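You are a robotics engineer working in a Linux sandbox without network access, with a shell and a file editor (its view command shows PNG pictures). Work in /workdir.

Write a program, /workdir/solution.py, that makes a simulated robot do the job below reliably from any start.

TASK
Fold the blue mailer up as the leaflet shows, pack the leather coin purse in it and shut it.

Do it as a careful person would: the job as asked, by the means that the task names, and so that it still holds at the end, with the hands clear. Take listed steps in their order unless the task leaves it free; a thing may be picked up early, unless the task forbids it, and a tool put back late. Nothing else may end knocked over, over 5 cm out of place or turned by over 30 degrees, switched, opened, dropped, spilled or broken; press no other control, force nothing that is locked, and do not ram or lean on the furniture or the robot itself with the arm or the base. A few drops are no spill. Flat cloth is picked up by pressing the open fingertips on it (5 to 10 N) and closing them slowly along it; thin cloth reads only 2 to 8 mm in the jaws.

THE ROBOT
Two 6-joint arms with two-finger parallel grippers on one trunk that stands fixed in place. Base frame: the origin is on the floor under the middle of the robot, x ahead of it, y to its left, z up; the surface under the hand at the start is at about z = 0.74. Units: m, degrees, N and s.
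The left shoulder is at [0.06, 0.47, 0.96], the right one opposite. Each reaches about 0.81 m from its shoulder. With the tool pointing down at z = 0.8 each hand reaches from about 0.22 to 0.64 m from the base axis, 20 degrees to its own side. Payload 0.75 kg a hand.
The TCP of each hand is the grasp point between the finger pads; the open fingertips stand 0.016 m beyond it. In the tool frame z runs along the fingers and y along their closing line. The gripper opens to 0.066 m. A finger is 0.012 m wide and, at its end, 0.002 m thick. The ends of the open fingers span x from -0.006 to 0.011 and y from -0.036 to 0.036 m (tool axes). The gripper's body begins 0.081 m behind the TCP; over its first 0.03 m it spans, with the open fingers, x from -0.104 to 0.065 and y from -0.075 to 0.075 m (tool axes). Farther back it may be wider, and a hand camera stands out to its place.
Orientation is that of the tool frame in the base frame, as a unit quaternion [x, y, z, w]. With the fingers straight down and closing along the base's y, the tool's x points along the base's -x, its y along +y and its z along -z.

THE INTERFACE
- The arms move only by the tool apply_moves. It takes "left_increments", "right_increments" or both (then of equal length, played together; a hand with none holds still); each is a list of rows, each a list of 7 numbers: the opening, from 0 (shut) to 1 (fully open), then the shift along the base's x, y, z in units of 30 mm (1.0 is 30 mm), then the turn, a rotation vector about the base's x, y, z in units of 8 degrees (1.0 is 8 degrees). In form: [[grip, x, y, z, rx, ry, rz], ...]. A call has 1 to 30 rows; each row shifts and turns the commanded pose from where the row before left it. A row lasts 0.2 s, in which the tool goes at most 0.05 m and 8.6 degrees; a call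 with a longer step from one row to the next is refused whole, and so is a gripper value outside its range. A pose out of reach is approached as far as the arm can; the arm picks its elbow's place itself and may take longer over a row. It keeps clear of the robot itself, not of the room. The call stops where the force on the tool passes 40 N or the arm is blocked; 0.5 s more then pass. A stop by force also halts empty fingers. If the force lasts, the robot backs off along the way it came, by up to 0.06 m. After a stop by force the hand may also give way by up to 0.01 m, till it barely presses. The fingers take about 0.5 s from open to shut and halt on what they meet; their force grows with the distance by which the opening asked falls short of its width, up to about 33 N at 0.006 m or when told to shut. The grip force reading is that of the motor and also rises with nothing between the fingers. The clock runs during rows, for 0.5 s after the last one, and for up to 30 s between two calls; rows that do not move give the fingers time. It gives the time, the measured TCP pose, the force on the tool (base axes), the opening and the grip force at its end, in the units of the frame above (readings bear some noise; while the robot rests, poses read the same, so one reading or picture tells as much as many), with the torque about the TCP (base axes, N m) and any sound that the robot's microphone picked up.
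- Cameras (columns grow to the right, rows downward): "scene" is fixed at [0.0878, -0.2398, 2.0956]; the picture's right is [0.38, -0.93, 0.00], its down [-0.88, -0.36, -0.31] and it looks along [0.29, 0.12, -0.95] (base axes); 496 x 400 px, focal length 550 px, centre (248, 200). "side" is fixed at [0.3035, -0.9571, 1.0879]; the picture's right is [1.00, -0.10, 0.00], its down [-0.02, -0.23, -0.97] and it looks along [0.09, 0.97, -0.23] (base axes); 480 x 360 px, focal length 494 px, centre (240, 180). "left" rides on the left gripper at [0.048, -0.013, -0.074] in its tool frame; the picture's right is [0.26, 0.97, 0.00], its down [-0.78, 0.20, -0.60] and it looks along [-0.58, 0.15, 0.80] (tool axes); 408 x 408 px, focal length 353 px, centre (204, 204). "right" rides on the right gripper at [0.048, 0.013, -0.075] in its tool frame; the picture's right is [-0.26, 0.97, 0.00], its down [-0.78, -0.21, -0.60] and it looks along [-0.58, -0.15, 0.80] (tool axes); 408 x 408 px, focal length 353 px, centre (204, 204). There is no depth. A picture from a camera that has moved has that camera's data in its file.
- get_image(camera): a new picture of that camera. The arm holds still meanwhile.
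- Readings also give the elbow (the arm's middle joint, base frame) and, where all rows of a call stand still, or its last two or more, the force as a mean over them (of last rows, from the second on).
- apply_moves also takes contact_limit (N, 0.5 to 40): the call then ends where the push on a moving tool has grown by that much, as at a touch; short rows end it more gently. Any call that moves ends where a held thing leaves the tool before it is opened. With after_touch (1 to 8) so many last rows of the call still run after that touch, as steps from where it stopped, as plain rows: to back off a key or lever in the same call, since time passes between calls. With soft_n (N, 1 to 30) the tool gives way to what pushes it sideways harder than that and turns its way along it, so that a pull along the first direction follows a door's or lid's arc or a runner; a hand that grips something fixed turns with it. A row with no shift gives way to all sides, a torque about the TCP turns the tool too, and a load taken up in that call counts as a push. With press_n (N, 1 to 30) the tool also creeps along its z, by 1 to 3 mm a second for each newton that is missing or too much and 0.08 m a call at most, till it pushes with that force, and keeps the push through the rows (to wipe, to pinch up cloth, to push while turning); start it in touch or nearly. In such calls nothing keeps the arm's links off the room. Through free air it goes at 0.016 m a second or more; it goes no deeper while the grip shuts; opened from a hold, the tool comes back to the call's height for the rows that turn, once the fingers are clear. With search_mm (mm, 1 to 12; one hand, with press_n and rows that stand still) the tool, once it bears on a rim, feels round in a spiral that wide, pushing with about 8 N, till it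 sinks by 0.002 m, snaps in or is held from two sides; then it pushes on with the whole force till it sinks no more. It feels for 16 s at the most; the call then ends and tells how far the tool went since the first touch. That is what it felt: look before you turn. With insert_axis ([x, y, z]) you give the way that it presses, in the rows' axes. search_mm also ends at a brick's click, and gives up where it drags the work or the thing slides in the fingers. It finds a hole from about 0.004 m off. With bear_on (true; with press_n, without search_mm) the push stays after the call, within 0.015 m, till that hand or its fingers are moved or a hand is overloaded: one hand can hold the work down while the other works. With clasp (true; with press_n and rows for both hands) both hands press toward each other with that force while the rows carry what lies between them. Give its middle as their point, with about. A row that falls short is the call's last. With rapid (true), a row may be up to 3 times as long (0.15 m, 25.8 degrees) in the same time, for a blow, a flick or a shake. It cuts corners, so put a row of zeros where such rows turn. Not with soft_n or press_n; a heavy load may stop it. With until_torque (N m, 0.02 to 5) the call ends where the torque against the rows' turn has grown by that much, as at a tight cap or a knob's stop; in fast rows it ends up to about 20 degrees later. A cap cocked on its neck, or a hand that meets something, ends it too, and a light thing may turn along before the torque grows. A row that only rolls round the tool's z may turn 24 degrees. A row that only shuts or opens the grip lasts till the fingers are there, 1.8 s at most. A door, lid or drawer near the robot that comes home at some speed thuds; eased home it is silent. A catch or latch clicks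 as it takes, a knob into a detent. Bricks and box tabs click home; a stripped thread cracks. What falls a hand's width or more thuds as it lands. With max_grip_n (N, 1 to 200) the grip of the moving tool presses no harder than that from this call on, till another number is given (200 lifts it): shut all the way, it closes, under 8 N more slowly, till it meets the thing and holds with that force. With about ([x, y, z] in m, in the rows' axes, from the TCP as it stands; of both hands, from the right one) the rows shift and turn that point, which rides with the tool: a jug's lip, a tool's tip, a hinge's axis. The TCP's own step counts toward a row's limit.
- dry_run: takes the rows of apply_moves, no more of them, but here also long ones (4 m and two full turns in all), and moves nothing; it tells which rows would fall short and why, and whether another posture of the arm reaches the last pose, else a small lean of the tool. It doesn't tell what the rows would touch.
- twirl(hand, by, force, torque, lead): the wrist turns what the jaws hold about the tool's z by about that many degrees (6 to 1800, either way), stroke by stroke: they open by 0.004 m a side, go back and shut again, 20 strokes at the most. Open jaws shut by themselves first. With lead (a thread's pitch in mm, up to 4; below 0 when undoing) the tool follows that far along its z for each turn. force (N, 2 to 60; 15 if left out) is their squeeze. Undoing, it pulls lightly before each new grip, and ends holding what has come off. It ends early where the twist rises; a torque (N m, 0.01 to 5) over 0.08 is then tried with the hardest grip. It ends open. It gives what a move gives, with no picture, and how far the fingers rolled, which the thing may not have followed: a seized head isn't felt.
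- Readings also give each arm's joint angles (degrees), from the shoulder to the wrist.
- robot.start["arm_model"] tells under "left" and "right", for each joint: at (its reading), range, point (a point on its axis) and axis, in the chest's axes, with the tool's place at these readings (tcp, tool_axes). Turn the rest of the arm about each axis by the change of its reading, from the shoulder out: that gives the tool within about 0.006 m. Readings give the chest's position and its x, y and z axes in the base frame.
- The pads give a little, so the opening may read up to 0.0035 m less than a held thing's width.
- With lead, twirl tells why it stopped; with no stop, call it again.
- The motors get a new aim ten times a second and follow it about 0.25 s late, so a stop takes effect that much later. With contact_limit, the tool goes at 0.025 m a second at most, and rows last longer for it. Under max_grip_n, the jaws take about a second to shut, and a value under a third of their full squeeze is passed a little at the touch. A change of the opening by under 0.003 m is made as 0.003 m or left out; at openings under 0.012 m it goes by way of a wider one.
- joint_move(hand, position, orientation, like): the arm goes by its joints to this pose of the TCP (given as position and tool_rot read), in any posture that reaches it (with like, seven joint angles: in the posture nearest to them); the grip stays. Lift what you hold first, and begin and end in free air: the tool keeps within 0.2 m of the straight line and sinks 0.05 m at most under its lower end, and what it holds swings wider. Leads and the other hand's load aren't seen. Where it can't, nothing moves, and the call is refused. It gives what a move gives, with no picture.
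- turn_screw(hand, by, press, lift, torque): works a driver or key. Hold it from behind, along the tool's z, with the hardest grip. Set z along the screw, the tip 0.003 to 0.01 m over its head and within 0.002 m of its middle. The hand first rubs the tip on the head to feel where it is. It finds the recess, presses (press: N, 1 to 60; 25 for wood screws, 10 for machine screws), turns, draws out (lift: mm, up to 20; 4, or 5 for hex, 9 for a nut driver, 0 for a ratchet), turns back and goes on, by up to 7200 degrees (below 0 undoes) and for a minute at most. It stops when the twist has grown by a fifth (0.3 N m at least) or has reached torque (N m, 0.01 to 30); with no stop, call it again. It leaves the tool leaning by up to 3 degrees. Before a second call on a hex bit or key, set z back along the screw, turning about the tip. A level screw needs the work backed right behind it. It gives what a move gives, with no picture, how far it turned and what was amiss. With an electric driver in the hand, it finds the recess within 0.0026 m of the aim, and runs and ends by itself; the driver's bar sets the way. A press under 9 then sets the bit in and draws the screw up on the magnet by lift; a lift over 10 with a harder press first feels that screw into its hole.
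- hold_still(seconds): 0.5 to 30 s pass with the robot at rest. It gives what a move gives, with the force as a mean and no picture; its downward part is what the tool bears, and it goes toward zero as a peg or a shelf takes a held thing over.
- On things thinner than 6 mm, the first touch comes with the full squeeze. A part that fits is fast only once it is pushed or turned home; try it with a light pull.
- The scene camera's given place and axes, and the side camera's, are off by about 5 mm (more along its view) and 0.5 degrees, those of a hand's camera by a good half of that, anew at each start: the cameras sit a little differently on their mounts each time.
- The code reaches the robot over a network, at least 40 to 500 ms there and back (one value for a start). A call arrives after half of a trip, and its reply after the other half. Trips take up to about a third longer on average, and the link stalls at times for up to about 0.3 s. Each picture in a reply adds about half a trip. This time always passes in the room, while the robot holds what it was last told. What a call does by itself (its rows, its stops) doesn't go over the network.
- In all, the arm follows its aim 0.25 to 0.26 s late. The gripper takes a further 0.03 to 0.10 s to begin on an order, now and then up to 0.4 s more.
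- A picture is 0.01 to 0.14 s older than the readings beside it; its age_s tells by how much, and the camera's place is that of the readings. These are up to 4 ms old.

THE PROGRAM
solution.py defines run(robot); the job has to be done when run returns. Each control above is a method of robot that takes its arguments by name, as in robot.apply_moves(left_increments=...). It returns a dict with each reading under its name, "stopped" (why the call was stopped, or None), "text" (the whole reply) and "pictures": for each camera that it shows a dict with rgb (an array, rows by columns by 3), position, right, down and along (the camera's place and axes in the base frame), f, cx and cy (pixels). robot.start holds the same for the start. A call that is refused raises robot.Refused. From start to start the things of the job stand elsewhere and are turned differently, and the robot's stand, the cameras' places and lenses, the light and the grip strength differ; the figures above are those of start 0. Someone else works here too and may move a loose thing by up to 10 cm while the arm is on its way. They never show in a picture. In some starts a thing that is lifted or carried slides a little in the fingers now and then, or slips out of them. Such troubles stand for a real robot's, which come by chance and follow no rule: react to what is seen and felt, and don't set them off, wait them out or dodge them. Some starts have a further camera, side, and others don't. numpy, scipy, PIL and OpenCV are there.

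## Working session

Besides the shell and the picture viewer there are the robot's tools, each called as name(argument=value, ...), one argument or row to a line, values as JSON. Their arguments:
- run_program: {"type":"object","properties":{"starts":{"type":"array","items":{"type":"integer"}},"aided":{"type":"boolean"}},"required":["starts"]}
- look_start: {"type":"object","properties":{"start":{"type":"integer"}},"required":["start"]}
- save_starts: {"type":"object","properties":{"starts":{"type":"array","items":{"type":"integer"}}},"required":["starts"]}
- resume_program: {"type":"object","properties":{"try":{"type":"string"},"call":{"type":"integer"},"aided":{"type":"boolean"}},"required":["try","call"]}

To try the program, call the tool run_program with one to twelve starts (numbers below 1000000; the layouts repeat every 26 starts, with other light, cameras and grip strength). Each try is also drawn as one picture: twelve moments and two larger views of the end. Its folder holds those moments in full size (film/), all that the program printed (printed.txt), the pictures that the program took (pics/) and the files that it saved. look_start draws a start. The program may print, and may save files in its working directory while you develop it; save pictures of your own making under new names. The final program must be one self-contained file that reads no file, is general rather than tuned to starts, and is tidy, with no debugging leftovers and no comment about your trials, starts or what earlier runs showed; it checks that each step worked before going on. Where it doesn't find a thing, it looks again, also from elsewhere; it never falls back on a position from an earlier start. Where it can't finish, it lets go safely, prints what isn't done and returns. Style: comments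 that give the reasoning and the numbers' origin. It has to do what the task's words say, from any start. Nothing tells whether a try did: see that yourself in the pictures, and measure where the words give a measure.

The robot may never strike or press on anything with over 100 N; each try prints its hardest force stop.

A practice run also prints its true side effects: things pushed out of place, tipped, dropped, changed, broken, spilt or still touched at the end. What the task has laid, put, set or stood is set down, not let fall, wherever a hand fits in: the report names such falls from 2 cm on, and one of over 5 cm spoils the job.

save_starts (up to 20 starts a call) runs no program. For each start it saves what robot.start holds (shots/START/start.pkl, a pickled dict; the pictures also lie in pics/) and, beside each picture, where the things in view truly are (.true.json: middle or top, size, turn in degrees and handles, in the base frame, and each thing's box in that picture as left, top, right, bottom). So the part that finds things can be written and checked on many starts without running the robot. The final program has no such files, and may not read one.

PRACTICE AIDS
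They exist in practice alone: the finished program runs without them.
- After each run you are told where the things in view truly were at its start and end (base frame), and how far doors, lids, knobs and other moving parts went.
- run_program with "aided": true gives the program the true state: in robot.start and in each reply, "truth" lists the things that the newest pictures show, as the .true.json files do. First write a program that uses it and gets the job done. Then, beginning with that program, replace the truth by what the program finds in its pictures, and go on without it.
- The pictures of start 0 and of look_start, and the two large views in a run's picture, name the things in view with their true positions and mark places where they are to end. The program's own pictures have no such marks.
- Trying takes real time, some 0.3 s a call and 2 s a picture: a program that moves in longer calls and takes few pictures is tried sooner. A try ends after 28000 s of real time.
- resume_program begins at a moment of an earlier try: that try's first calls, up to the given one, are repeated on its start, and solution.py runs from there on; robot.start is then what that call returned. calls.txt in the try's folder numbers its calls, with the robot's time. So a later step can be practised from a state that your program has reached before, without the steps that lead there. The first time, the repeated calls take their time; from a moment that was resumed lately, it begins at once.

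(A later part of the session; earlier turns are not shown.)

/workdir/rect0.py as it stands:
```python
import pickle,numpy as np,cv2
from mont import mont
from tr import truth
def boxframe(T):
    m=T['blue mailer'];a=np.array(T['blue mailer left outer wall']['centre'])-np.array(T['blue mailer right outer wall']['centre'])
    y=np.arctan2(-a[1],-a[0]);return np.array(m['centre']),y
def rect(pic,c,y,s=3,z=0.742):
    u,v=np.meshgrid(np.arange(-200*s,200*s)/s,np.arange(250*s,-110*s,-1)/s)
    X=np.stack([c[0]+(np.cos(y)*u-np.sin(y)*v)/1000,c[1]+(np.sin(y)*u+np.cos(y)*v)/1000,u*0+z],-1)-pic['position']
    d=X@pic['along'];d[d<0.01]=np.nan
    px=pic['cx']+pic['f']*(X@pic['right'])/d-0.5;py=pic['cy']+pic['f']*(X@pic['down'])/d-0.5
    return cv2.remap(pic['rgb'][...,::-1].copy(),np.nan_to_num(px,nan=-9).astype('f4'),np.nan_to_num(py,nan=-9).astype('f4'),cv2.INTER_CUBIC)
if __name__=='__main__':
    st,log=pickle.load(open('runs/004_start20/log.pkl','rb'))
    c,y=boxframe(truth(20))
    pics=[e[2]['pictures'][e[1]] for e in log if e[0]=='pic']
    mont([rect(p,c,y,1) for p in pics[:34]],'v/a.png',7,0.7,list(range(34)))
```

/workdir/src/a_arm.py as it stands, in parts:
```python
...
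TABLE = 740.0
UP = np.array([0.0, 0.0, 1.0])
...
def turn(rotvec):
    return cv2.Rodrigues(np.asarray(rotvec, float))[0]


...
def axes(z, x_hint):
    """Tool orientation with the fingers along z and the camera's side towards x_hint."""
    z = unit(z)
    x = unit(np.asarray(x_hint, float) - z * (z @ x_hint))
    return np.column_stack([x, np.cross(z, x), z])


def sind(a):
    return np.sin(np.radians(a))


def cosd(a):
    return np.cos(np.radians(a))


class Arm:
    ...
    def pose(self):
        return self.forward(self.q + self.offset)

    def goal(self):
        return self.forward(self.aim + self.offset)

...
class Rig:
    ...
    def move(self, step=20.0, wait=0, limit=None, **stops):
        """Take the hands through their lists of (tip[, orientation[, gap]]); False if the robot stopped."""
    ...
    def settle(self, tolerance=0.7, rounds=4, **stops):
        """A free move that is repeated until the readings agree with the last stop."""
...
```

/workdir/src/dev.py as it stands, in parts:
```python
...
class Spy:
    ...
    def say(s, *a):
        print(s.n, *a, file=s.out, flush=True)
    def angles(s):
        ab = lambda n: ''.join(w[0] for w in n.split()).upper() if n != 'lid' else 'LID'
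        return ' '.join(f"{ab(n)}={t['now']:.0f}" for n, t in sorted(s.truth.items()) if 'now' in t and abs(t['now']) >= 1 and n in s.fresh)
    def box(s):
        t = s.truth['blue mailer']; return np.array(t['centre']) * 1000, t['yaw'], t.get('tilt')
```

View /workdir/v/a.png

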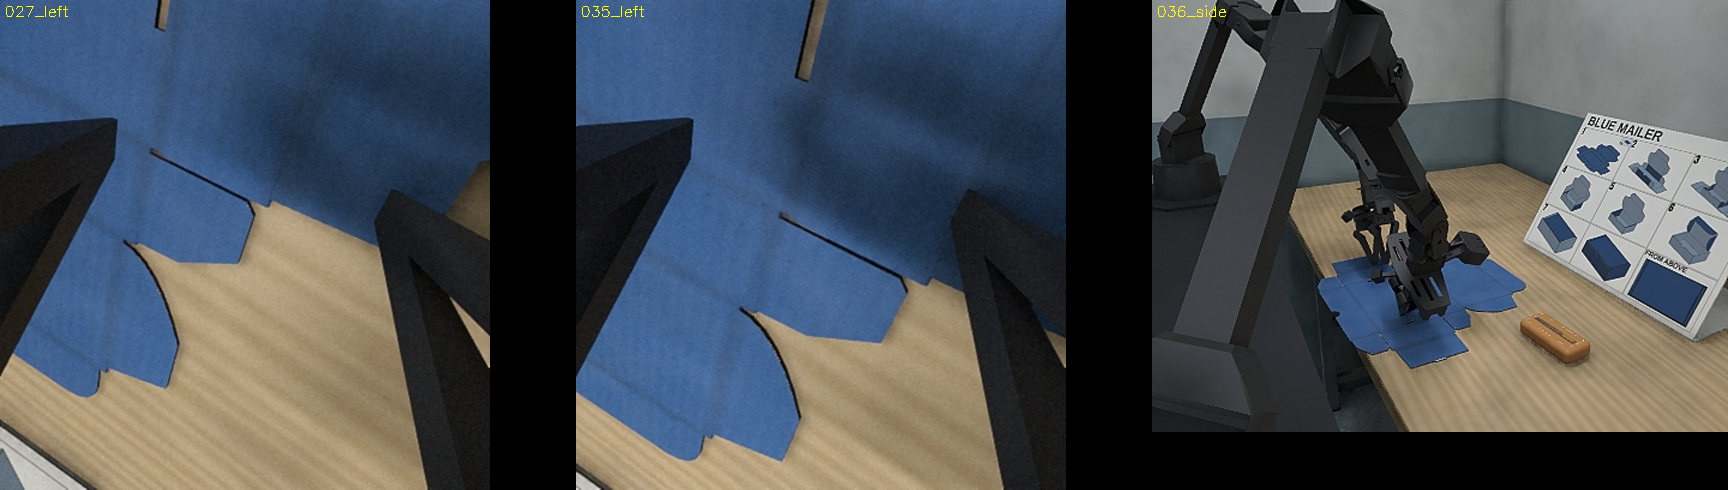

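```bash
cd /workdir; ls; cat src/a_arm.py
```

```text
cal0.py
e1.py
e2.py
e3.py
e4.py
e5.py
e6.py
fit0.py
geo0.py
kin0.py
kp0.py
lib0.py
mont.py
pics
rect0.py
runs
shots
solution.py
src
start0
tr.py
v
import numpy as np
import cv2
from scipy.ndimage import map_coordinates
from scipy.spatial.transform import Rotation

# Lengths are in mm throughout; only the calls to the robot use metres.
HANDS = ("left", "right")
SIDE = {"left": -1, "right": 1}       # the end of the mailer that each hand is nearer to
TABLE = 740.0
UP = np.array([0.0, 0.0, 1.0])
TIP = np.array([5.0, 0.0, 16.0])      # middle of the shut fingertips, tool frame
OPEN = 66.0
STIFFNESS = np.array([150.0, 280.0, 280.0, 25.0, 80.0, 25.0])   # of the joints, N m / rad
JOINTS = [0, 1, 3, 4, 5, 6]           # the third of the seven readings is a dummy


def unit(v):
    v = np.asarray(v, float)
    return v / np.linalg.norm(v)


def turn(rotvec):
    return cv2.Rodrigues(np.asarray(rotvec, float))[0]


def rotvec(matrix):
    return Rotation.from_matrix(matrix).as_rotvec()


def axes(z, x_hint):
    """Tool orientation with the fingers along z and the camera's side towards x_hint."""
    z = unit(z)
    x = unit(np.asarray(x_hint, float) - z * (z @ x_hint))
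    return np.column_stack([x, np.cross(z, x), z])


def sind(a):
    return np.sin(np.radians(a))


def cosd(a):
    return np.cos(np.radians(a))


class Arm:
    def __init__(self, start, name):
        self.name = name
        model = start["arm_model"][name]
        chest = np.array([0.0, 0.0, start["chest position"][2]]) * 1000
        self.q_model = np.radians(model["at"])[JOINTS]
        self.points = np.array(model["point"])[JOINTS] * 1000 + chest
        self.axes = np.array([unit(model["axis"][j]) for j in JOINTS])
        self.limits = np.radians(model["range"])[JOINTS]
        self.tool = Rotation.from_matrix(np.array(model["tool_axes"]).T).as_matrix()
        self.tip = np.array(model["tcp"]) * 1000 + chest + self.tool @ TIP
        self.offset = np.zeros(6)     # true joint angles minus the read ones
        # How far the command has to lead a joint that turns up (row 0) or down (row 1).
        self.lead = np.radians([[0.25, 1.4, -0.3, 0.3, 0.6, 0.8], [-0.25, -1.0, -1.6, -0.3, -0.1, -0.8]])
        self.read(start)
        self.forget_command()
        self.gap = OPEN
        self.push = np.zeros(3)       # force that the fingertips are to exert, N

    def forward(self, q, jacobian=False):
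        R, t = np.eye(3), np.zeros(3)
        points, directions = np.zeros((6, 3)), np.zeros((6, 3))
        for j in range(6):
            points[j], directions[j] = R @ self.points[j] + t, R @ self.axes[j]
            R = R @ turn(self.axes[j] * (q[j] - self.q_model[j]))
            t = points[j] - R @ self.points[j]
        p, R = R @ self.tip + t, R @ self.tool
        if jacobian:
            return p, R, np.vstack([np.cross(directions, p - points).T, directions.T])
        return p, R

    def inverse(self, p, R, q):
        scale = np.array([1, 1, 1, 200, 200, 200.0])
        q = q.copy()
        for _ in range(60):
            p1, R1, J = self.forward(q, True)
            error = np.r_[p - p1, rotvec(R @ R1.T)] * scale
            if np.abs(error).max() < 0.01:
                break
            J = J * scale[:, None]
            step = np.linalg.solve(J.T @ J + 4 * np.eye(6), J.T @ error)
            q += step * min(1, 0.3 / np.abs(step).max())
        return q

    def read(self, reply):
        R = Rotation.from_quat(reply[self.name + "_tool_rot"]).as_matrix()
        p = np.array(reply[self.name + "_position"]) * 1000 + R @ TIP
        self.q = self.inverse(p, R, np.radians(reply[self.name + "_joint angles"])[JOINTS])
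        self.force = np.array(reply[self.name + "_wrist_force"])
        self.width = reply[self.name + "_width"] * 1000

    def forget_command(self):
        self.command = self.forward(self.q)
        self.aim = self.q.copy()
        self.way = np.zeros(6)
        self.anchor = self.q.copy()

    def pose(self):
        return self.forward(self.q + self.offset)

    def goal(self):
        return self.forward(self.aim + self.offset)

    def lead_now(self):
        return self.lead.mean(0) + self.way * (self.lead[0] - self.lead[1]) / 2

    def row(self, p, R, gap):
        """The row that brings the true fingertips to (p, R)."""
        self.aim = self.inverse(p, R, self.aim + self.offset) - self.offset
        # Play of 0.05 degrees keeps the lead from flipping on a joint that barely moves.
        play = np.radians(0.05)
        moved = np.abs(self.aim - self.anchor) > play
        self.way[moved] = np.sign(self.aim - self.anchor)[moved]
        self.anchor = np.clip(self.anchor, self.aim - play, self.aim + play)
        torque = self.forward(self.aim, True)[2][:3].T @ self.push / 1000
        p1, R1 = self.forward(self.aim + self.lead_now() + torque / STIFFNESS)
        p0, R0 = self.command
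        shift, spin = (p1 - R1 @ TIP) - (p0 - R0 @ TIP), np.degrees(rotvec(R1 @ R0.T))
        scale = min(1, 49 / (np.linalg.norm(shift) + 1e-9), 8.5 / (np.linalg.norm(spin) + 1e-9))
        # The robot counts in 0.1 mm and 0.01 degrees; rounding here keeps both sums alike.
        shift, spin = np.round(shift * scale, 1), np.round(spin * scale, 2)
        R1 = turn(np.radians(spin)) @ R0
        self.command = (p0 - R0 @ TIP + shift + R1 @ TIP, R1)
        self.gap = gap
        return [float(v) for v in (gap / OPEN, *shift / 30, *spin / 8)]

    def learn(self):
        """After a free move, what is left of the error goes into the lead for that direction."""
        error = np.clip(self.aim - self.q, -0.02, 0.02)
        for j in range(6):
            if self.way[j]:
                k = 0 if self.way[j] > 0 else 1
                self.lead[k, j] += 0.7 * error[j]
                self.lead[1 - k, j] += 0.2 * error[j]
        self.anchor = self.q.copy()


def glide(start, end, step=20.0, degrees=5.0):
    """Evenly spaced (tip, orientation, gap) from start, exclusive, to end."""
    (p0, R0, _), (p1, R1, gap) = start, end
    spin = rotvec(R1 @ R0.T)
    n = int(max(1, np.ceil(np.linalg.norm(p1 - p0) / step), np.ceil(np.degrees(np.linalg.norm(spin)) / degrees)))
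    return [(p0 + (p1 - p0) * k / n, turn(spin * k / n) @ R0, gap) for k in range(1, n + 1)]


class Rig:
    def __init__(self, robot):
        self.robot = robot
        self.arm = {h: Arm(robot.start, h) for h in HANDS}
        self.reply = robot.start

    def path(self, hand, stops, step):
        arm = self.arm[hand]
        last, rows = (*arm.goal(), arm.gap), []
        for stop in stops:
            stop = tuple(stop) + (None,) * (3 - len(stop))
            stop = (np.asarray(stop[0], float),) + tuple(b if a is None else a for a, b in zip(stop[1:], last[1:]))
            rows += glide(last, stop, step)
            last = stop
        return rows

    def move(self, step=20.0, wait=0, limit=None, **stops):
        """Take the hands through their lists of (tip[, orientation[, gap]]); False if the robot stopped."""
        paths = {h: self.path(h, s, step) for h, s in stops.items()}
        n = max(map(len, paths.values())) + wait
        for first in range(0, n, 30):
            args = {h + "_increments": [self.arm[h].row(*path[min(k, len(path) - 1)])
                                        for k in range(first, min(n, first + 30))] for h, path in paths.items()}
            if limit:
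                args["contact_limit"] = limit
            self.reply = self.robot.apply_moves(**args)
            for arm in self.arm.values():
                arm.read(self.reply)
            if self.reply["stopped"]:
                for h in paths:
                    self.arm[h].forget_command()
                return False
        return True

    def settle(self, tolerance=0.7, rounds=4, **stops):
        """A free move that is repeated until the readings agree with the last stop."""
        self.move(wait=1, **stops)
        for _ in range(rounds):
            off = {h: [self.arm[h].goal()] for h in stops
                   if np.linalg.norm(self.arm[h].pose()[0] - self.arm[h].goal()[0]) > tolerance}
            if not off:
                break
            for h in off:
                self.arm[h].learn()
            self.move(wait=1, **off)

    def picture(self, camera):
        return self.robot.get_image(camera=camera)["pictures"][camera]
```

```bash
cd /workdir; cat src/dev.py; cat e5.py; cat fit0.py; cat cal0.py
```

```text
# ---------------- development only
import pickle, os, sys
np.set_printoptions(suppress=True, linewidth=200, precision=1)
class Spy:
    def __init__(s, robot, n=0):
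        s.robot = robot; s.start = robot.start; s.Refused = robot.Refused; s.n = n; s.log = []
        s.truth = {t['name'].replace('blue mailer ', ''): t for t in robot.start.get('truth', [])}
        s.out = open('out.txt', 'w')
    def __getattr__(s, name):
        def f(**kw):
            r = getattr(s.robot, name)(**kw); s.n += 1
            for t in r.get('truth', []): s.truth[t['name'].replace('blue mailer ', '')] = t
            s.fresh = [t['name'].replace('blue mailer ', '') for t in r.get('truth', [])]
            if r.get('stopped'): s.say('STOP', r['stopped'][:110])
            if 'sound' in r['text'] or 'heard' in r['text']: s.say('SOUND', [l for l in r['text'].split('\n') if 'sound' in l or 'heard' in l])
            s.log.append((s.n, name, kw, r))
            return r
        return f
    def say(s, *a):
        print(s.n, *a, file=s.out, flush=True)
    def angles(s):
        ab = lambda n: ''.join(w[0] for w in n.split()).upper() if n != 'lid' else 'LID'
        return ' '.join(f"{ab(n)}={t['now']:.0f}" for n, t in sorted(s.truth.items()) if 'now' in t and abs(t['now']) >= 1 and n in s.fresh)
    def box(s):
        t = s.truth['blue mailer']; return np.array(t['centre']) * 1000, t['yaw'], t.get('tilt')
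def run(robot):
    sp=Spy(robot);g=Rig(sp)
    L=g.arm['left'];Rr=g.arm['right']
    L.offset=np.radians([-0.47,0.2,-1.0,0.35,1.4,-1.47])
    Rr.offset=np.radians([0.3,-0.6,0.6,0.11,-2.1,3.84])
    def F():
        c,yaw,_=sp.box();c[2]=TABLE;return c,turn([0,0,np.radians(yaw)])
    def W(*a):
        c,B=F();return c+B@np.array(a,float)
    B=F()[1]
    RR=B@axes([-sind(25),0,-cosd(25)],[0,-1,0]);RL=B@axes([sind(25),0,-cosd(25)],[0,-1,0])
    o=RL[:,1]*33*np.sign(RL[2,1])   # lower finger -> tip middle
    def st(h,tag=''):
        c,B=F();a=g.arm[h];p,R=a.pose();d=o if h=='left' else 0
        sp.say(tag,h[0],B.T@(p-c-d),'goal',B.T@(a.goal()[0]-c-d),'F',B.T@a.force,sp.angles(),*sp.box())
    V=lambda *a:(W(*a)+o,)
    g.settle(right=[(W(50,0,100),RR,0),(W(50,0,15),)],left=[(W(-200,25,100)+o,RL,66),V(-200,25,12)])
    g.move(right=[(W(50,0,5),)],step=3)
    Rr.push=-20*UP;g.move(right=[Rr.goal()]);st('right')
    for z in(4,2,0,-1):
        g.move(left=[V(-195,25,z)],step=3);st('left')
    for u in(-188,-184,-181):
        g.move(left=[V(u,25,-1)],step=3);st('left')
    L.push=B@[4,0,0];g.move(left=[L.goal()]);st('left')
    for z in(1,3,6,10,15,20,25):
        g.move(left=[V(-181+z*z/80,25,z)],step=3);st('left')
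    g.picture('left')
    L.push=0*UP
    for u,z in((-170,22),(-160,18),(-150,14),(-140,10),(-130,10)):
        g.move(left=[V(u,25,z)],step=3);st('left')
    g.picture('left');g.picture('side')
import pickle,numpy as np,cv2
from scipy.spatial.transform import Rotation as Rot
from scipy.ndimage import map_coordinates
from rect0 import *
HALF=[(0,-88),(7.4,-91.2),(10.5,-98.6),(84.2,-98.6),(84.2,-96.7),(105,-95.4),(130,-81),(130,-58),(127,-54.2),(127,-52.2),(134.3,-52.2),(134.3,-48.7),(185.5,-45.5),(185.5,-10),(185.5,-5),(185.5,0),(185.5,5),(185.5,10),
(185.5,45.5),(134.3,48.7),(134.3,52.2),(127,52.2),(127,54.2),(130,58),(130,81),(105,95.4),(84.2,96.7),(84.2,98.6),(77.1,98.6),(77.1,101.3),(88,106),(96,113.3),(106.4,127.8),(114.8,143.5),(114.8,180),(77.1,192.5),(77.1,198.4),(72,198.4),(72,219),(70.3,227),(66,234),(59,238.7),(51,240.3),(0,240.3)]
def samples(half,ds=4):
    poly=np.array(half+[(-u,v) for u,v in half[-2:0:-1]],float);P=[];N=[]
    for a,b in zip(poly,np.roll(poly,-1,0)):
        L=np.linalg.norm(b-a)
        if L<8: continue
        t=(b-a)/L
        for s in np.arange(2,L-1.9,ds): P.append(a+t*s);N.append([t[1],-t[0]])
    return np.array(P)/1000,np.array(N)
def proj(X,C,M,pic):
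    Y=(X-C)@M;z=np.maximum(Y[:,2],1e-3)
    return np.c_[pic['cx']-0.5+pic['f']*Y[:,0]/z,pic['cy']-0.5+pic['f']*Y[:,1]/z]
def fit(pic,c,y,half=HALF,z=0.742):
    P,N=samples(half);R2=np.array([[np.cos(y),-np.sin(y)],[np.sin(y),np.cos(y)]])
    X=np.c_[P@R2.T+c[:2],np.full(len(P),z)];Nw=np.c_[N@R2.T,0*P[:,0]];Tw=np.c_[-Nw[:,1],Nw[:,0],0*P[:,0]]
    im=pic['rgb'].astype('f4');D=im[...,2]-im[...,0];Lm=im.sum(2)
    C=pic['position'].copy();M=Rot.from_matrix(np.c_[pic['right'],pic['down'],pic['along']]).as_matrix();C0=C.copy();M0=M.copy()
    for rng in(40,40,25,15,8,5,3,3):
        p=proj(X,C,M,pic);t=proj(X+Tw*1e-3,C,M,pic)-p;t/=np.linalg.norm(t,axis=1)[:,None]+1e-9
        n=np.c_[t[:,1],-t[:,0]];n*=np.sign(((proj(X+Nw*1e-3,C,M,pic)-p)*n).sum(1))[:,None]
        s=np.arange(-rng-4,rng+4.01,0.5);q=p[:,None]+n[:,None]*s[None,:,None]
        d=map_coordinates(D,[q[...,1],q[...,0]],order=1,cval=np.nan)
        ins=d[:,:-16];out=d[:,16:];gr=d[:,7:-9]-d[:,9:-7]
        ok=(ins>35)&(out<-15);sc=np.where(ok,np.nan_to_num(gr),0)*(1-0.3*np.abs(s[8:-8])/rng)
        k=sc.argmax(1);good=sc.max(1)>8
        off=np.zeros(len(p))
        for i in np.where(good)[0]:
            seg=d[i,k[i]:k[i]+17];lv=seg[0]*0.5;j=np.argmax(seg<lv);off[i]=s[k[i]+j-1]+0.5*(seg[j-1]-lv)/(seg[j-1]-seg[j]+1e-6)
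        tgt=p+n*off[:,None]
        for it in range(4):
            def res(x):
                return ((proj(X[good],C+x[:3],Rot.from_rotvec(x[3:]).as_matrix()@M,pic)-tgt[good])*n[good]).sum(1)
            r=res(np.zeros(6));Jm=np.array([(res(e*1e-5)-r)/1e-5 for e in np.eye(6)]).T
            w=1/(1+(r/(rng/6))**2)/(rng/6)**2
            pr=np.diag([1/0.01**2]*3+[1/0.05**2]*3);x0=np.r_[C-C0,Rot.from_matrix(M@M0.T).as_rotvec()]
            H=Jm.T@(Jm*w[:,None])+pr;x=-np.linalg.solve(H,Jm.T@(w*r)+pr@x0)
            C=C+x[:3];M=Rot.from_rotvec(x[3:]).as_matrix()@M
    o=dict(pic);o.update(position=C,right=M[:,0],down=M[:,1],along=M[:,2],n=good.sum(),rms=np.median(np.abs(r)),cov=np.linalg.inv(H))
    return o
if __name__=='__main__':
    acc=[]
    for s in(17,20):
        st,log=pickle.load(open(f'runs/004_start{s}/log.pkl','rb'))
        c,y=boxframe(truth(s))
        for e in log:
            if e[0]!='pic' or e[1] not in('left','right'):continue
            p=e[2]['pictures'][e[1]];o=fit(p,c,y)
            if o['n']>70 and o['rms']<0.8:
                im=rect(o,c,y,5).astype('f4');im[im.sum(2)<190]=np.nan;acc.append(im[:,1000:].astype('f2'));acc.append(im[:,999::-1].astype('f2'))
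    print(len(acc))
    im=np.nan_to_num(np.vstack([np.nanmedian(np.array([a[i:i+100] for a in acc],'f4'),0) for i in range(0,1800,100)])).astype('u1')
    cv2.imwrite('v/avg.png',im)
from fit0 import *
from kin0 import *
from scipy.optimize import least_squares
np.set_printoptions(suppress=True,linewidth=200,precision=2)
def grav(k,q):
    p,R,Jm,P,A=k.fk(q,True)
    pts=[((P[1]+P[2])/2,0.8,2),((P[2]+P[4])/2,0.75,3),(P[4]+R[:,2]*0.09,0.75,6)]
    t=np.zeros(6)
    for x,m,n in pts:
        for i in range(n): t[i]+=np.cross(x-P[i],[0,0,-9.81*m])@A[i]
    return t,Jm
for s in(17,20):
    st,log=pickle.load(open(f'runs/004_start{s}/log.pkl','rb'))
    c,y=boxframe(truth(s))
    for h in('left','right'):
        k=Kin(st,h);D=[]
        for e in log:
            if e[0]=='move': cm=e[1][h]
            if e[0]!='pic' or e[1]!=h:continue
            p=e[2]['pictures'][h];o=fit(p,c,y);r=e[3]
            if o['n']<50 or o['rms']>0.8: continue
            q=k.ik(np.array(r[h+'_position']),Rot.from_quat(r[h+'_tool_rot']).as_matrix(),np.radians(r[h+'_joint angles'])[J])
            qc=k.ik(cm[0],Rot.from_quat(cm[1]).as_matrix(),q)
            M0=np.c_[p['right'],p['down'],p['along']];M=np.c_[o['right'],o['down'],o['along']]
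            err=np.r_[o['position']-p['position'],Rot.from_matrix(M@M0.T).as_rotvec()]
            t,Jm=grav(k,q);pt,R=k.fk(q)
            Jc=Jm.copy();Jc[:3]+=np.cross(Jm[3:].T,p['position']-pt).T
            tip=err[:3]+np.cross(err[3:],pt+R[:,2]*.016-p['position'])
            D.append((err,Jc,R,t,qc-q,o['cov'],pt+R[:,2]*.016-p['position']))
            if s==17 and h=='left':print(o['n'],round(o['rms'],2),'tip',tip*1000,'rot',np.degrees(err[3:]),'sd',np.sqrt(np.diag(o['cov']))[:3]*1000,t)
        for name,use in(('off',[0]),('off+mount',[0,1]),('+grav',[0,1,2]),('+back',[0,1,2,3]),('+base',[0,1,2,3,4])):
            A=[];b=[];L=[]
            for err,Jc,R,t,dq,cov,lev in D:
                blocks=[Jc*0.03,np.block([[R*0.003,0*R],[0*R,R*0.005]]),Jc*t*np.array([.01,.01,.01,.05,.05,.05]),Jc*np.tanh(dq/0.005)*0.01,np.eye(6)*0.003]
                A.append(np.hstack([blocks[i] for i in use]));b.append(err)
                S=np.eye(6);S[:3,3:]=-np.array([[0,-lev[2],lev[1]],[lev[2],0,-lev[0]],[-lev[1],lev[0],0]]);L.append(S)
            Ws=[np.linalg.inv(np.linalg.cholesky(d[5]+np.diag([.0005**2]*3+[.002**2]*3))) for d in D]
            def solve(idx):
                AA=np.vstack([Ws[i]@A[i] for i in idx]);bb=np.hstack([Ws[i]@b[i] for i in idx])
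                return np.linalg.solve(AA.T@AA+np.eye(AA.shape[1]),AA.T@bb)
            n=len(D);res=np.array([L[i]@(b[i]-A[i]@solve([j for j in range(n) if j!=i])) for i in range(n)])
            print(s,h,n,name,'loo tip rms',np.sqrt((res**2).mean(0))[:3]*1000,np.degrees(np.sqrt((res**2).mean(0))[3:]))
            if name=='+back':
                x=solve(range(n));print('   off',np.degrees(x[:6]*.03),'mount',x[6:9]*3,np.degrees(x[9:12]*.005),'grav deg/Nm',np.degrees(x[12:18]*np.array([.01,.01,.01,.05,.05,.05])),'back',np.degrees(x[18:]*.01))
```

```bash
cd /workdir; cat e6.py; ls runs; cat rect0.py tr.py mont.py; ls runs/013_start17; cat runs/013_start17/out.txt
```

```text
def run(robot):
    sp=Spy(robot);g=Rig(sp)
    L=g.arm['left']
    RL=axes([0,-sind(40),-cosd(40)],[-1,0,0]);P=np.array([375,160,800.])
    def st(tag=''):
        qc=L.inverse(*L.command,L.q)
        sp.say(tag,L.pose()[0]-L.goal()[0],'q-aim',np.degrees(L.q-L.aim),'q-cmd',np.degrees(L.q-qc),L.way)
    g.settle(left=[(P,RL,0)]);st()
    for step in(3,3,3,3,3,3,20,20,20,20):
        g.move(left=[(P+[0,-80,-10],)],step=step)
        g.move(left=[(P,)],step=step+2,wait=3);st(step)
003_start3
004_start17
004_start20
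005_start17
006_start17
007_start17
008_start17
009_start17
010_start17
011_start17
012_start17
013_start17
import pickle,numpy as np,cv2
from mont import mont
from tr import truth
def boxframe(T):
    m=T['blue mailer'];a=np.array(T['blue mailer left outer wall']['centre'])-np.array(T['blue mailer right outer wall']['centre'])
    y=np.arctan2(-a[1],-a[0]);return np.array(m['centre']),y
def rect(pic,c,y,s=3,z=0.742):
    u,v=np.meshgrid(np.arange(-200*s,200*s)/s,np.arange(250*s,-110*s,-1)/s)
    X=np.stack([c[0]+(np.cos(y)*u-np.sin(y)*v)/1000,c[1]+(np.sin(y)*u+np.cos(y)*v)/1000,u*0+z],-1)-pic['position']
    d=X@pic['along'];d[d<0.01]=np.nan
    px=pic['cx']+pic['f']*(X@pic['right'])/d-0.5;py=pic['cy']+pic['f']*(X@pic['down'])/d-0.5
    return cv2.remap(pic['rgb'][...,::-1].copy(),np.nan_to_num(px,nan=-9).astype('f4'),np.nan_to_num(py,nan=-9).astype('f4'),cv2.INTER_CUBIC)
if __name__=='__main__':
    st,log=pickle.load(open('runs/004_start20/log.pkl','rb'))
    c,y=boxframe(truth(20))
    pics=[e[2]['pictures'][e[1]] for e in log if e[0]=='pic']
    mont([rect(p,c,y,1) for p in pics[:34]],'v/a.png',7,0.7,list(range(34)))
import json,glob,pickle,numpy as np
def truth(i):
    T={}
    for f in glob.glob(f'shots/{i}/pics/*.true.json'):
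        for t in json.load(open(f))['things']: T[t['name']]=t
    return T
if __name__=='__main__':
  for i in range(26):
    T=truth(i); d=pickle.load(open(f'shots/{i}/start.pkl','rb'))
    m=T['blue mailer'];p=T.get('leather coin purse',{})
    print(i,m['centre'],m['size'],m['yaw'],'|',p.get('centre'),p.get('size'),p.get('yaw'),'|',T['blue mailer inside']['size'],d['chest position'],list(d['pictures']),d['arm_model']['left']['point'][1],len(T))
  names=set()
  for i in range(26): names|=set(truth(i))
  print(names)
import sys,cv2,numpy as np
def mont(files,out,cols=4,scale=1.0,labels=None):
    ims=[cv2.imread(f) if isinstance(f,str) else f for f in files]
    ims=[cv2.resize(i,None,fx=scale,fy=scale,interpolation=cv2.INTER_CUBIC if scale>1 else cv2.INTER_AREA) for i in ims if i is not None]
    h=max(i.shape[0] for i in ims);w=max(i.shape[1] for i in ims)
    rows=(len(ims)+cols-1)//cols
    M=np.zeros((rows*h,cols*w,3),np.uint8)
    for k,i in enumerate(ims):
        r,c=divmod(k,cols);M[r*h:r*h+i.shape[0],c*w:c*w+i.shape[1]]=i
        if labels: cv2.putText(M,str(labels[k]),(c*w+4,r*h+16),0,0.5,(0,255,255),1)
    cv2.imwrite(out,M)
if __name__=='__main__':
    import os
    mont(sys.argv[4:],sys.argv[1],int(sys.argv[2]),float(sys.argv[3]),[os.path.basename(f)[:-4] for f in sys.argv[4:]])
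calls.txt
film
film.png
out.txt
pics
printed.txt
solution.py
7  r [51.5  0.3  6.1] goal [50. -0.  5.] F [-9.   5.7 22.4]  [351.  14. 741.] -87.0 0
8  l [-194.5   24.6    3.7] goal [-195.   25.    4.] F [-6.9 -7.4  5.2]  [351.  14. 741.] -87.0 0
9  l [-193.3   24.7    2.9] goal [-195.   25.    2.] F [-7.7 -7.6  9.8]  [351.  14. 741.] -87.0 0
10  l [-192.7   25.2    3. ] goal [-195.   25.   -0.] F [-8.7 -6.9 13.1]  [351.  14. 741.] -87.0 0
11  l [-192.5   25.4    2.9] goal [-195.   25.   -1.] F [-10.6  -9.8  16.1]  [351.  14. 741.] -87.0 0
12  l [-190.4   26.9    3. ] goal [-188.   25.   -1.] F [-15.2 -11.9  18.5]  [351.  14. 741.] -87.0 0
13  l [-187.1   28.4    2.7] goal [-184.   25.   -1.] F [-16.1 -11.   16.9]  [351.  14. 741.] -87.0 0
14  l [-184.5   28.9    2.7] goal [-181.   25.   -1.] F [-16.7  -8.5  17.8]  [351.  14. 741.] -87.0 0
15  l [-182.7   29.2    3.1] goal [-181.   25.   -1.] F [-18.1  -9.4  15.6]  [351.  14. 741.] -87.0 0
16  l [-182.6   29.2    3.5] goal [-181.   25.    1.] F [-10.1   0.9  -6. ]  [351.  14. 741.] -87.0 0
17  l [-182.4   29.     3.4] goal [-180.9   25.     3. ] F [-10.3   2.6  -9.5]  [351.  14. 741.] -87.0 0
18  l [-182.5   29.     6.8] goal [-180.6   25.     6. ] F [-9.6  4.4 -9.4] LOW=2 [351.  14. 741.] -87.0 0
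19  l [-183.    29.1   10.7] goal [-180.8   25.1   10. ] F [-10.4  -0.2  -7.6] LIW=3 LOW=1 LWT=3 [351.  13. 741.] -87.0 0
20  l [-172.4   23.8   19.1] goal [-178.2   25.    15. ] F [-0.7 -1.4 -8.2]  [351.  13. 741.] -87.0 0
21  l [-169.9   24.3   24.1] goal [-176.   25.   20.] F [-2.4 -1.7 -8. ]  [351.  13. 741.] -87.0 0
22  l [-166.9   23.8   29.2] goal [-173.2   25.    25. ] F [-0.8 -1.  -9.7]  [351.  13. 741.] -87.0 0
24  l [-168.7   23.7   21.2] goal [-170.   25.   22.] F [-7.  -7.2  5.1]  [351.  13. 741.] -87.0 0
25  l [-160.    24.2   16.9] goal [-160.   25.   18.] F [-8.5 -7.2  5.6]  [351.  13. 741.] -87.0 0
26  l [-151.1   24.3   13. ] goal [-150.   25.   14.] F [-8.8 -7.1  5.1]  [351.  13. 741.] -87.0 0
27  l [-140.8   24.3    9. ] goal [-140.   25.   10.] F [-8.3 -7.5  5.3]  [351.  13. 741.] -87.0 0
28  l [-130.2   23.8    8. ] goal [-130.   25.   10.] F [-8.8 -8.2  4.6]  [351.  13. 741.] -87.0 0
```

View /workdir/start0/pics/000_scene.png

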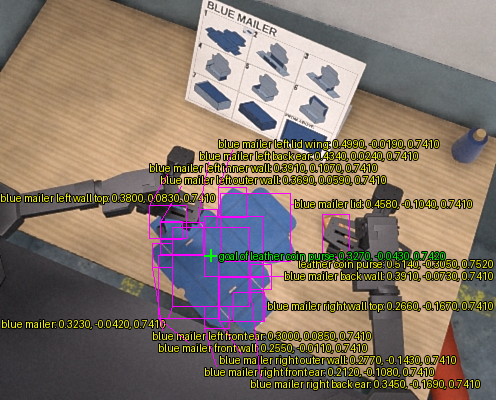

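View /workdir/start0/pics/000_side.png

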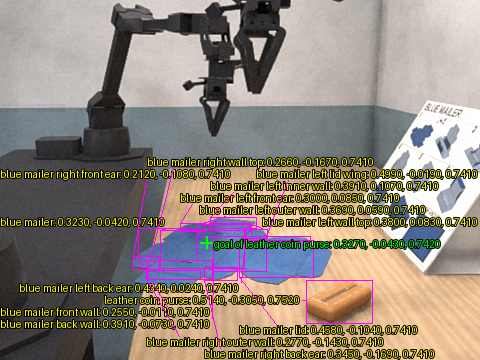

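```bash
cd /workdir; cat > e7.py <<'EOF'
def run(robot):
    sp=Spy(robot);g=Rig(sp)
    L=g.arm['left'];Rr=g.arm['right']
    L.offset=np.radians([-0.47,0.2,-1.0,0.35,1.4,-1.47])
    Rr.offset=np.radians([0.3,-0.6,0.6,0.11,-2.1,3.84])
    def F():
        c,yaw,_=sp.box();c[2]=TABLE;return c,turn([0,0,np.radians(yaw)])
    def W(*a):
        c,B=F();return c+B@np.array(a,float)
    B=F()[1]
    RR=B@axes([-sind(25),0,-cosd(25)],[1,0,0])
    def st(h,o,tag=''):
        c,B=F();a=g.arm[h];p,R=a.pose()
        sp.say(tag,h[0],B.T@(p-c-o),'goal',B.T@(a.goal()[0]-c-o),'F',B.T@a.force,sp.angles(),*sp.box())
    g.settle(right=[(W(60,25,100),RR,0),(W(60,25,15),)])
    g.move(right=[(W(60,25,5),)],step=3)
    Rr.push=-22*UP;g.move(right=[Rr.goal()]);st('right',0)
    for lean,roll,N,step in((10,4,8,2),(10,4,8,6),(10,15,8,2),(25,4,8,2),(25,15,8,2),(25,30,8,2),(10,4,4,2),(25,4,4,2)):
        sp.say('---',lean,roll,N,step)
        RL=B@turn([np.radians(roll),0,0])@axes([sind(lean),0,-cosd(lean)],[-1,0,0])
        y=RL[:,1]*np.sign(RL[:,1]@B[:,1]);o=y*33-RL[:,0]*5
        V=lambda *a:(W(*a)+o,)
        g.settle(left=[(W(-50,-106,50)+o,RL,66),V(-50,-106,10)])
        g.move(left=[V(-50,-106,1)],step=3)
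        L.push=-4*UP;g.move(left=[L.goal()]);st('left',o)
        z0=(L.pose()[0]-o)[2]-TABLE
        L.push=-2*UP+B@[0,N,0];g.move(left=[V(-50,-97,z0)],step=2,wait=1);st('left',o)
        v0=(B.T@(L.pose()[0]-o-F()[0]))[1]
        L.push=B@[0,N,0]
        for ths in((5,10),(15,20)):
            g.move(left=[V(-50,-97+47*(1-cosd(t)),z0+47*sind(t)) for t in ths],step=step);st('left',o)
        L.push=0*UP
        g.move(left=[V(-50,-110,25)]);st('left',o)
EOF
cat src/a_arm.py src/dev.py e7.py > solution.py
```

```text
(no output)
```

run_program(
  starts=[17],
  aided=true,
)

```text
start 17: the program ran to its end; ended at 132 s after 93 calls; force stops 0; side effects: pk mailer is still touched; picture: runs/014_start17/film.png
truly, at the start (base frame, m): blue mailer middle [0.351, 0.014, 0.741], turned -87.0 degrees; leather coin purse middle [0.529, -0.206, 0.752], turned -82.0 degrees; blue mailer inside top [0.355, 0.014, 0.742], turned -87.0 degrees; blue mailer right inner wall middle [0.36, -0.149, 0.741], turned to 0.0 degrees (shut 90.0, open 0.0); blue mailer right wall top middle [0.358, -0.124, 0.741], turned to 0.0 degrees (shut 90.0, open 0.0); blue mailer right outer wall middle [0.357, -0.097, 0.741], turned to -0.0 degrees (shut 90.0, open 0.0); blue mailer right back ear middle [0.43, -0.088, 0.741], turned to 0.0 degrees (shut 90.0, open 0.0); blue mailer right front ear middle [0.283, -0.096, 0.741], turned to -0.0 degrees (shut 90.0, open 0.0); blue mailer left front ear middle [0.272, 0.116, 0.741], turned to -0.0 degrees (shut 90.0, open 0.0); blue mailer right lid wing middle [0.506, -0.072, 0.741], turned to 0.0 degrees (shut 90.0, open 0.0); blue mailer left outer wall middle [0.345, 0.125, 0.741], turned to -0.0 degrees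 (shut 90.0, open 0.0); blue mailer front wall middle [0.276, 0.01, 0.741], turned to -0.0 degrees (shut 90.0, open 0.0); blue mailer left wall top middle [0.343, 0.151, 0.741], turned to 0.0 degrees (shut 90.0, open 0.0); blue mailer left inner wall middle [0.342, 0.177, 0.741], turned to 0.0 degrees (shut 90.0, open 0.0); blue mailer left back ear middle [0.418, 0.124, 0.741], turned to 0.0 degrees (shut 90.0, open 0.0); blue mailer back wall middle [0.426, 0.018, 0.741], turned to -0.0 degrees (shut 90.0, open 0.0)
truly, at the end (base frame, m): blue mailer middle [0.363, 0.014, 0.741], turned -96.0 degrees; leather coin purse middle [0.529, -0.206, 0.752], turned -82.0 degrees; blue mailer inside top [0.367, 0.014, 0.742], turned -96.0 degrees; blue mailer right outer wall middle [0.352, -0.096, 0.741], turned to 0.0 degrees (shut 90.0, open 0.0); blue mailer right back ear middle [0.426, -0.099, 0.741], turned to 0.0 degrees (shut 90.0, open 0.0); blue mailer right wall top middle [0.35, -0.123, 0.741], turned to -0.0 degrees (shut 90.0, open 0.0); blue mailer back wall middle [0.438, 0.007, 0.741], turned to 0.0 degrees (shut 90.0, open 0.0); blue mailer right inner wall middle [0.347, -0.148, 0.741], turned to -0.0 degrees (shut 90.0, open 0.0); blue mailer right front ear middle [0.28, -0.084, 0.744], turned to 0.0 degrees (shut 90.0, open 0.0); blue mailer front wall middle [0.289, 0.022, 0.744], turned to 6.0 degrees (shut 90.0, open 0.0); blue mailer left front ear middle [0.301, 0.127, 0.744], turned to 0.0 degrees (shut 90.0, open 0.0); blue mailer right lid wing middle [0.503, -0.094, 0.741], turned to 0.0 degrees (shut 90.0, open 0.0); blue mailer left outer wall middle [0.374, 0.125, 0.741], turned to 0.0 degrees (shut 90.0, open 0.0); blue mailer lid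 middle [0.511, 0.0, 0.741], turned to -0.0 degrees (shut 90.0, open 0.0); blue mailer left wall top middle [0.377, 0.151, 0.741], turned to -0.0 degrees (shut 90.0, open 0.0); blue mailer left inner wall middle [0.379, 0.177, 0.741], turned to -0.0 degrees (shut 90.0, open 0.0)
truly, parts that move: blue mailer right inner wall turns from 90 (shut) to 0 (open) degrees: 0 at the start, 0 to 0 on the way, -0 at the end; blue mailer right wall top turns from 90 (shut) to 0 (open) degrees: 0 at the start, 0 to 0 on the way, -0 at the end; blue mailer right outer wall turns from 90 (shut) to 0 (open) degrees: -0 at the start, -0 to -0 on the way, 0 at the end; blue mailer right back ear turns from 90 (shut) to 0 (open) degrees: 0 at the start, 0 to 0 on the way, 0 at the end; blue mailer right front ear turns from 90 (shut) to 0 (open) degrees: -0 at the start, -0 to -0 on the way, 0 at the end; blue mailer left front ear turns from 90 (shut) to 0 (open) degrees: -0 at the start, -0 to -0 on the way, 0 at the end; blue mailer right lid wing turns from 90 (shut) to 0 (open) degrees: 0 at the start, 0 to 0 on the way, 0 at the end; blue mailer left outer wall turns from 90 (shut) to 0 (open) degrees: -0 at the start, -0 to 0.1 on the way, 0 at the end
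```

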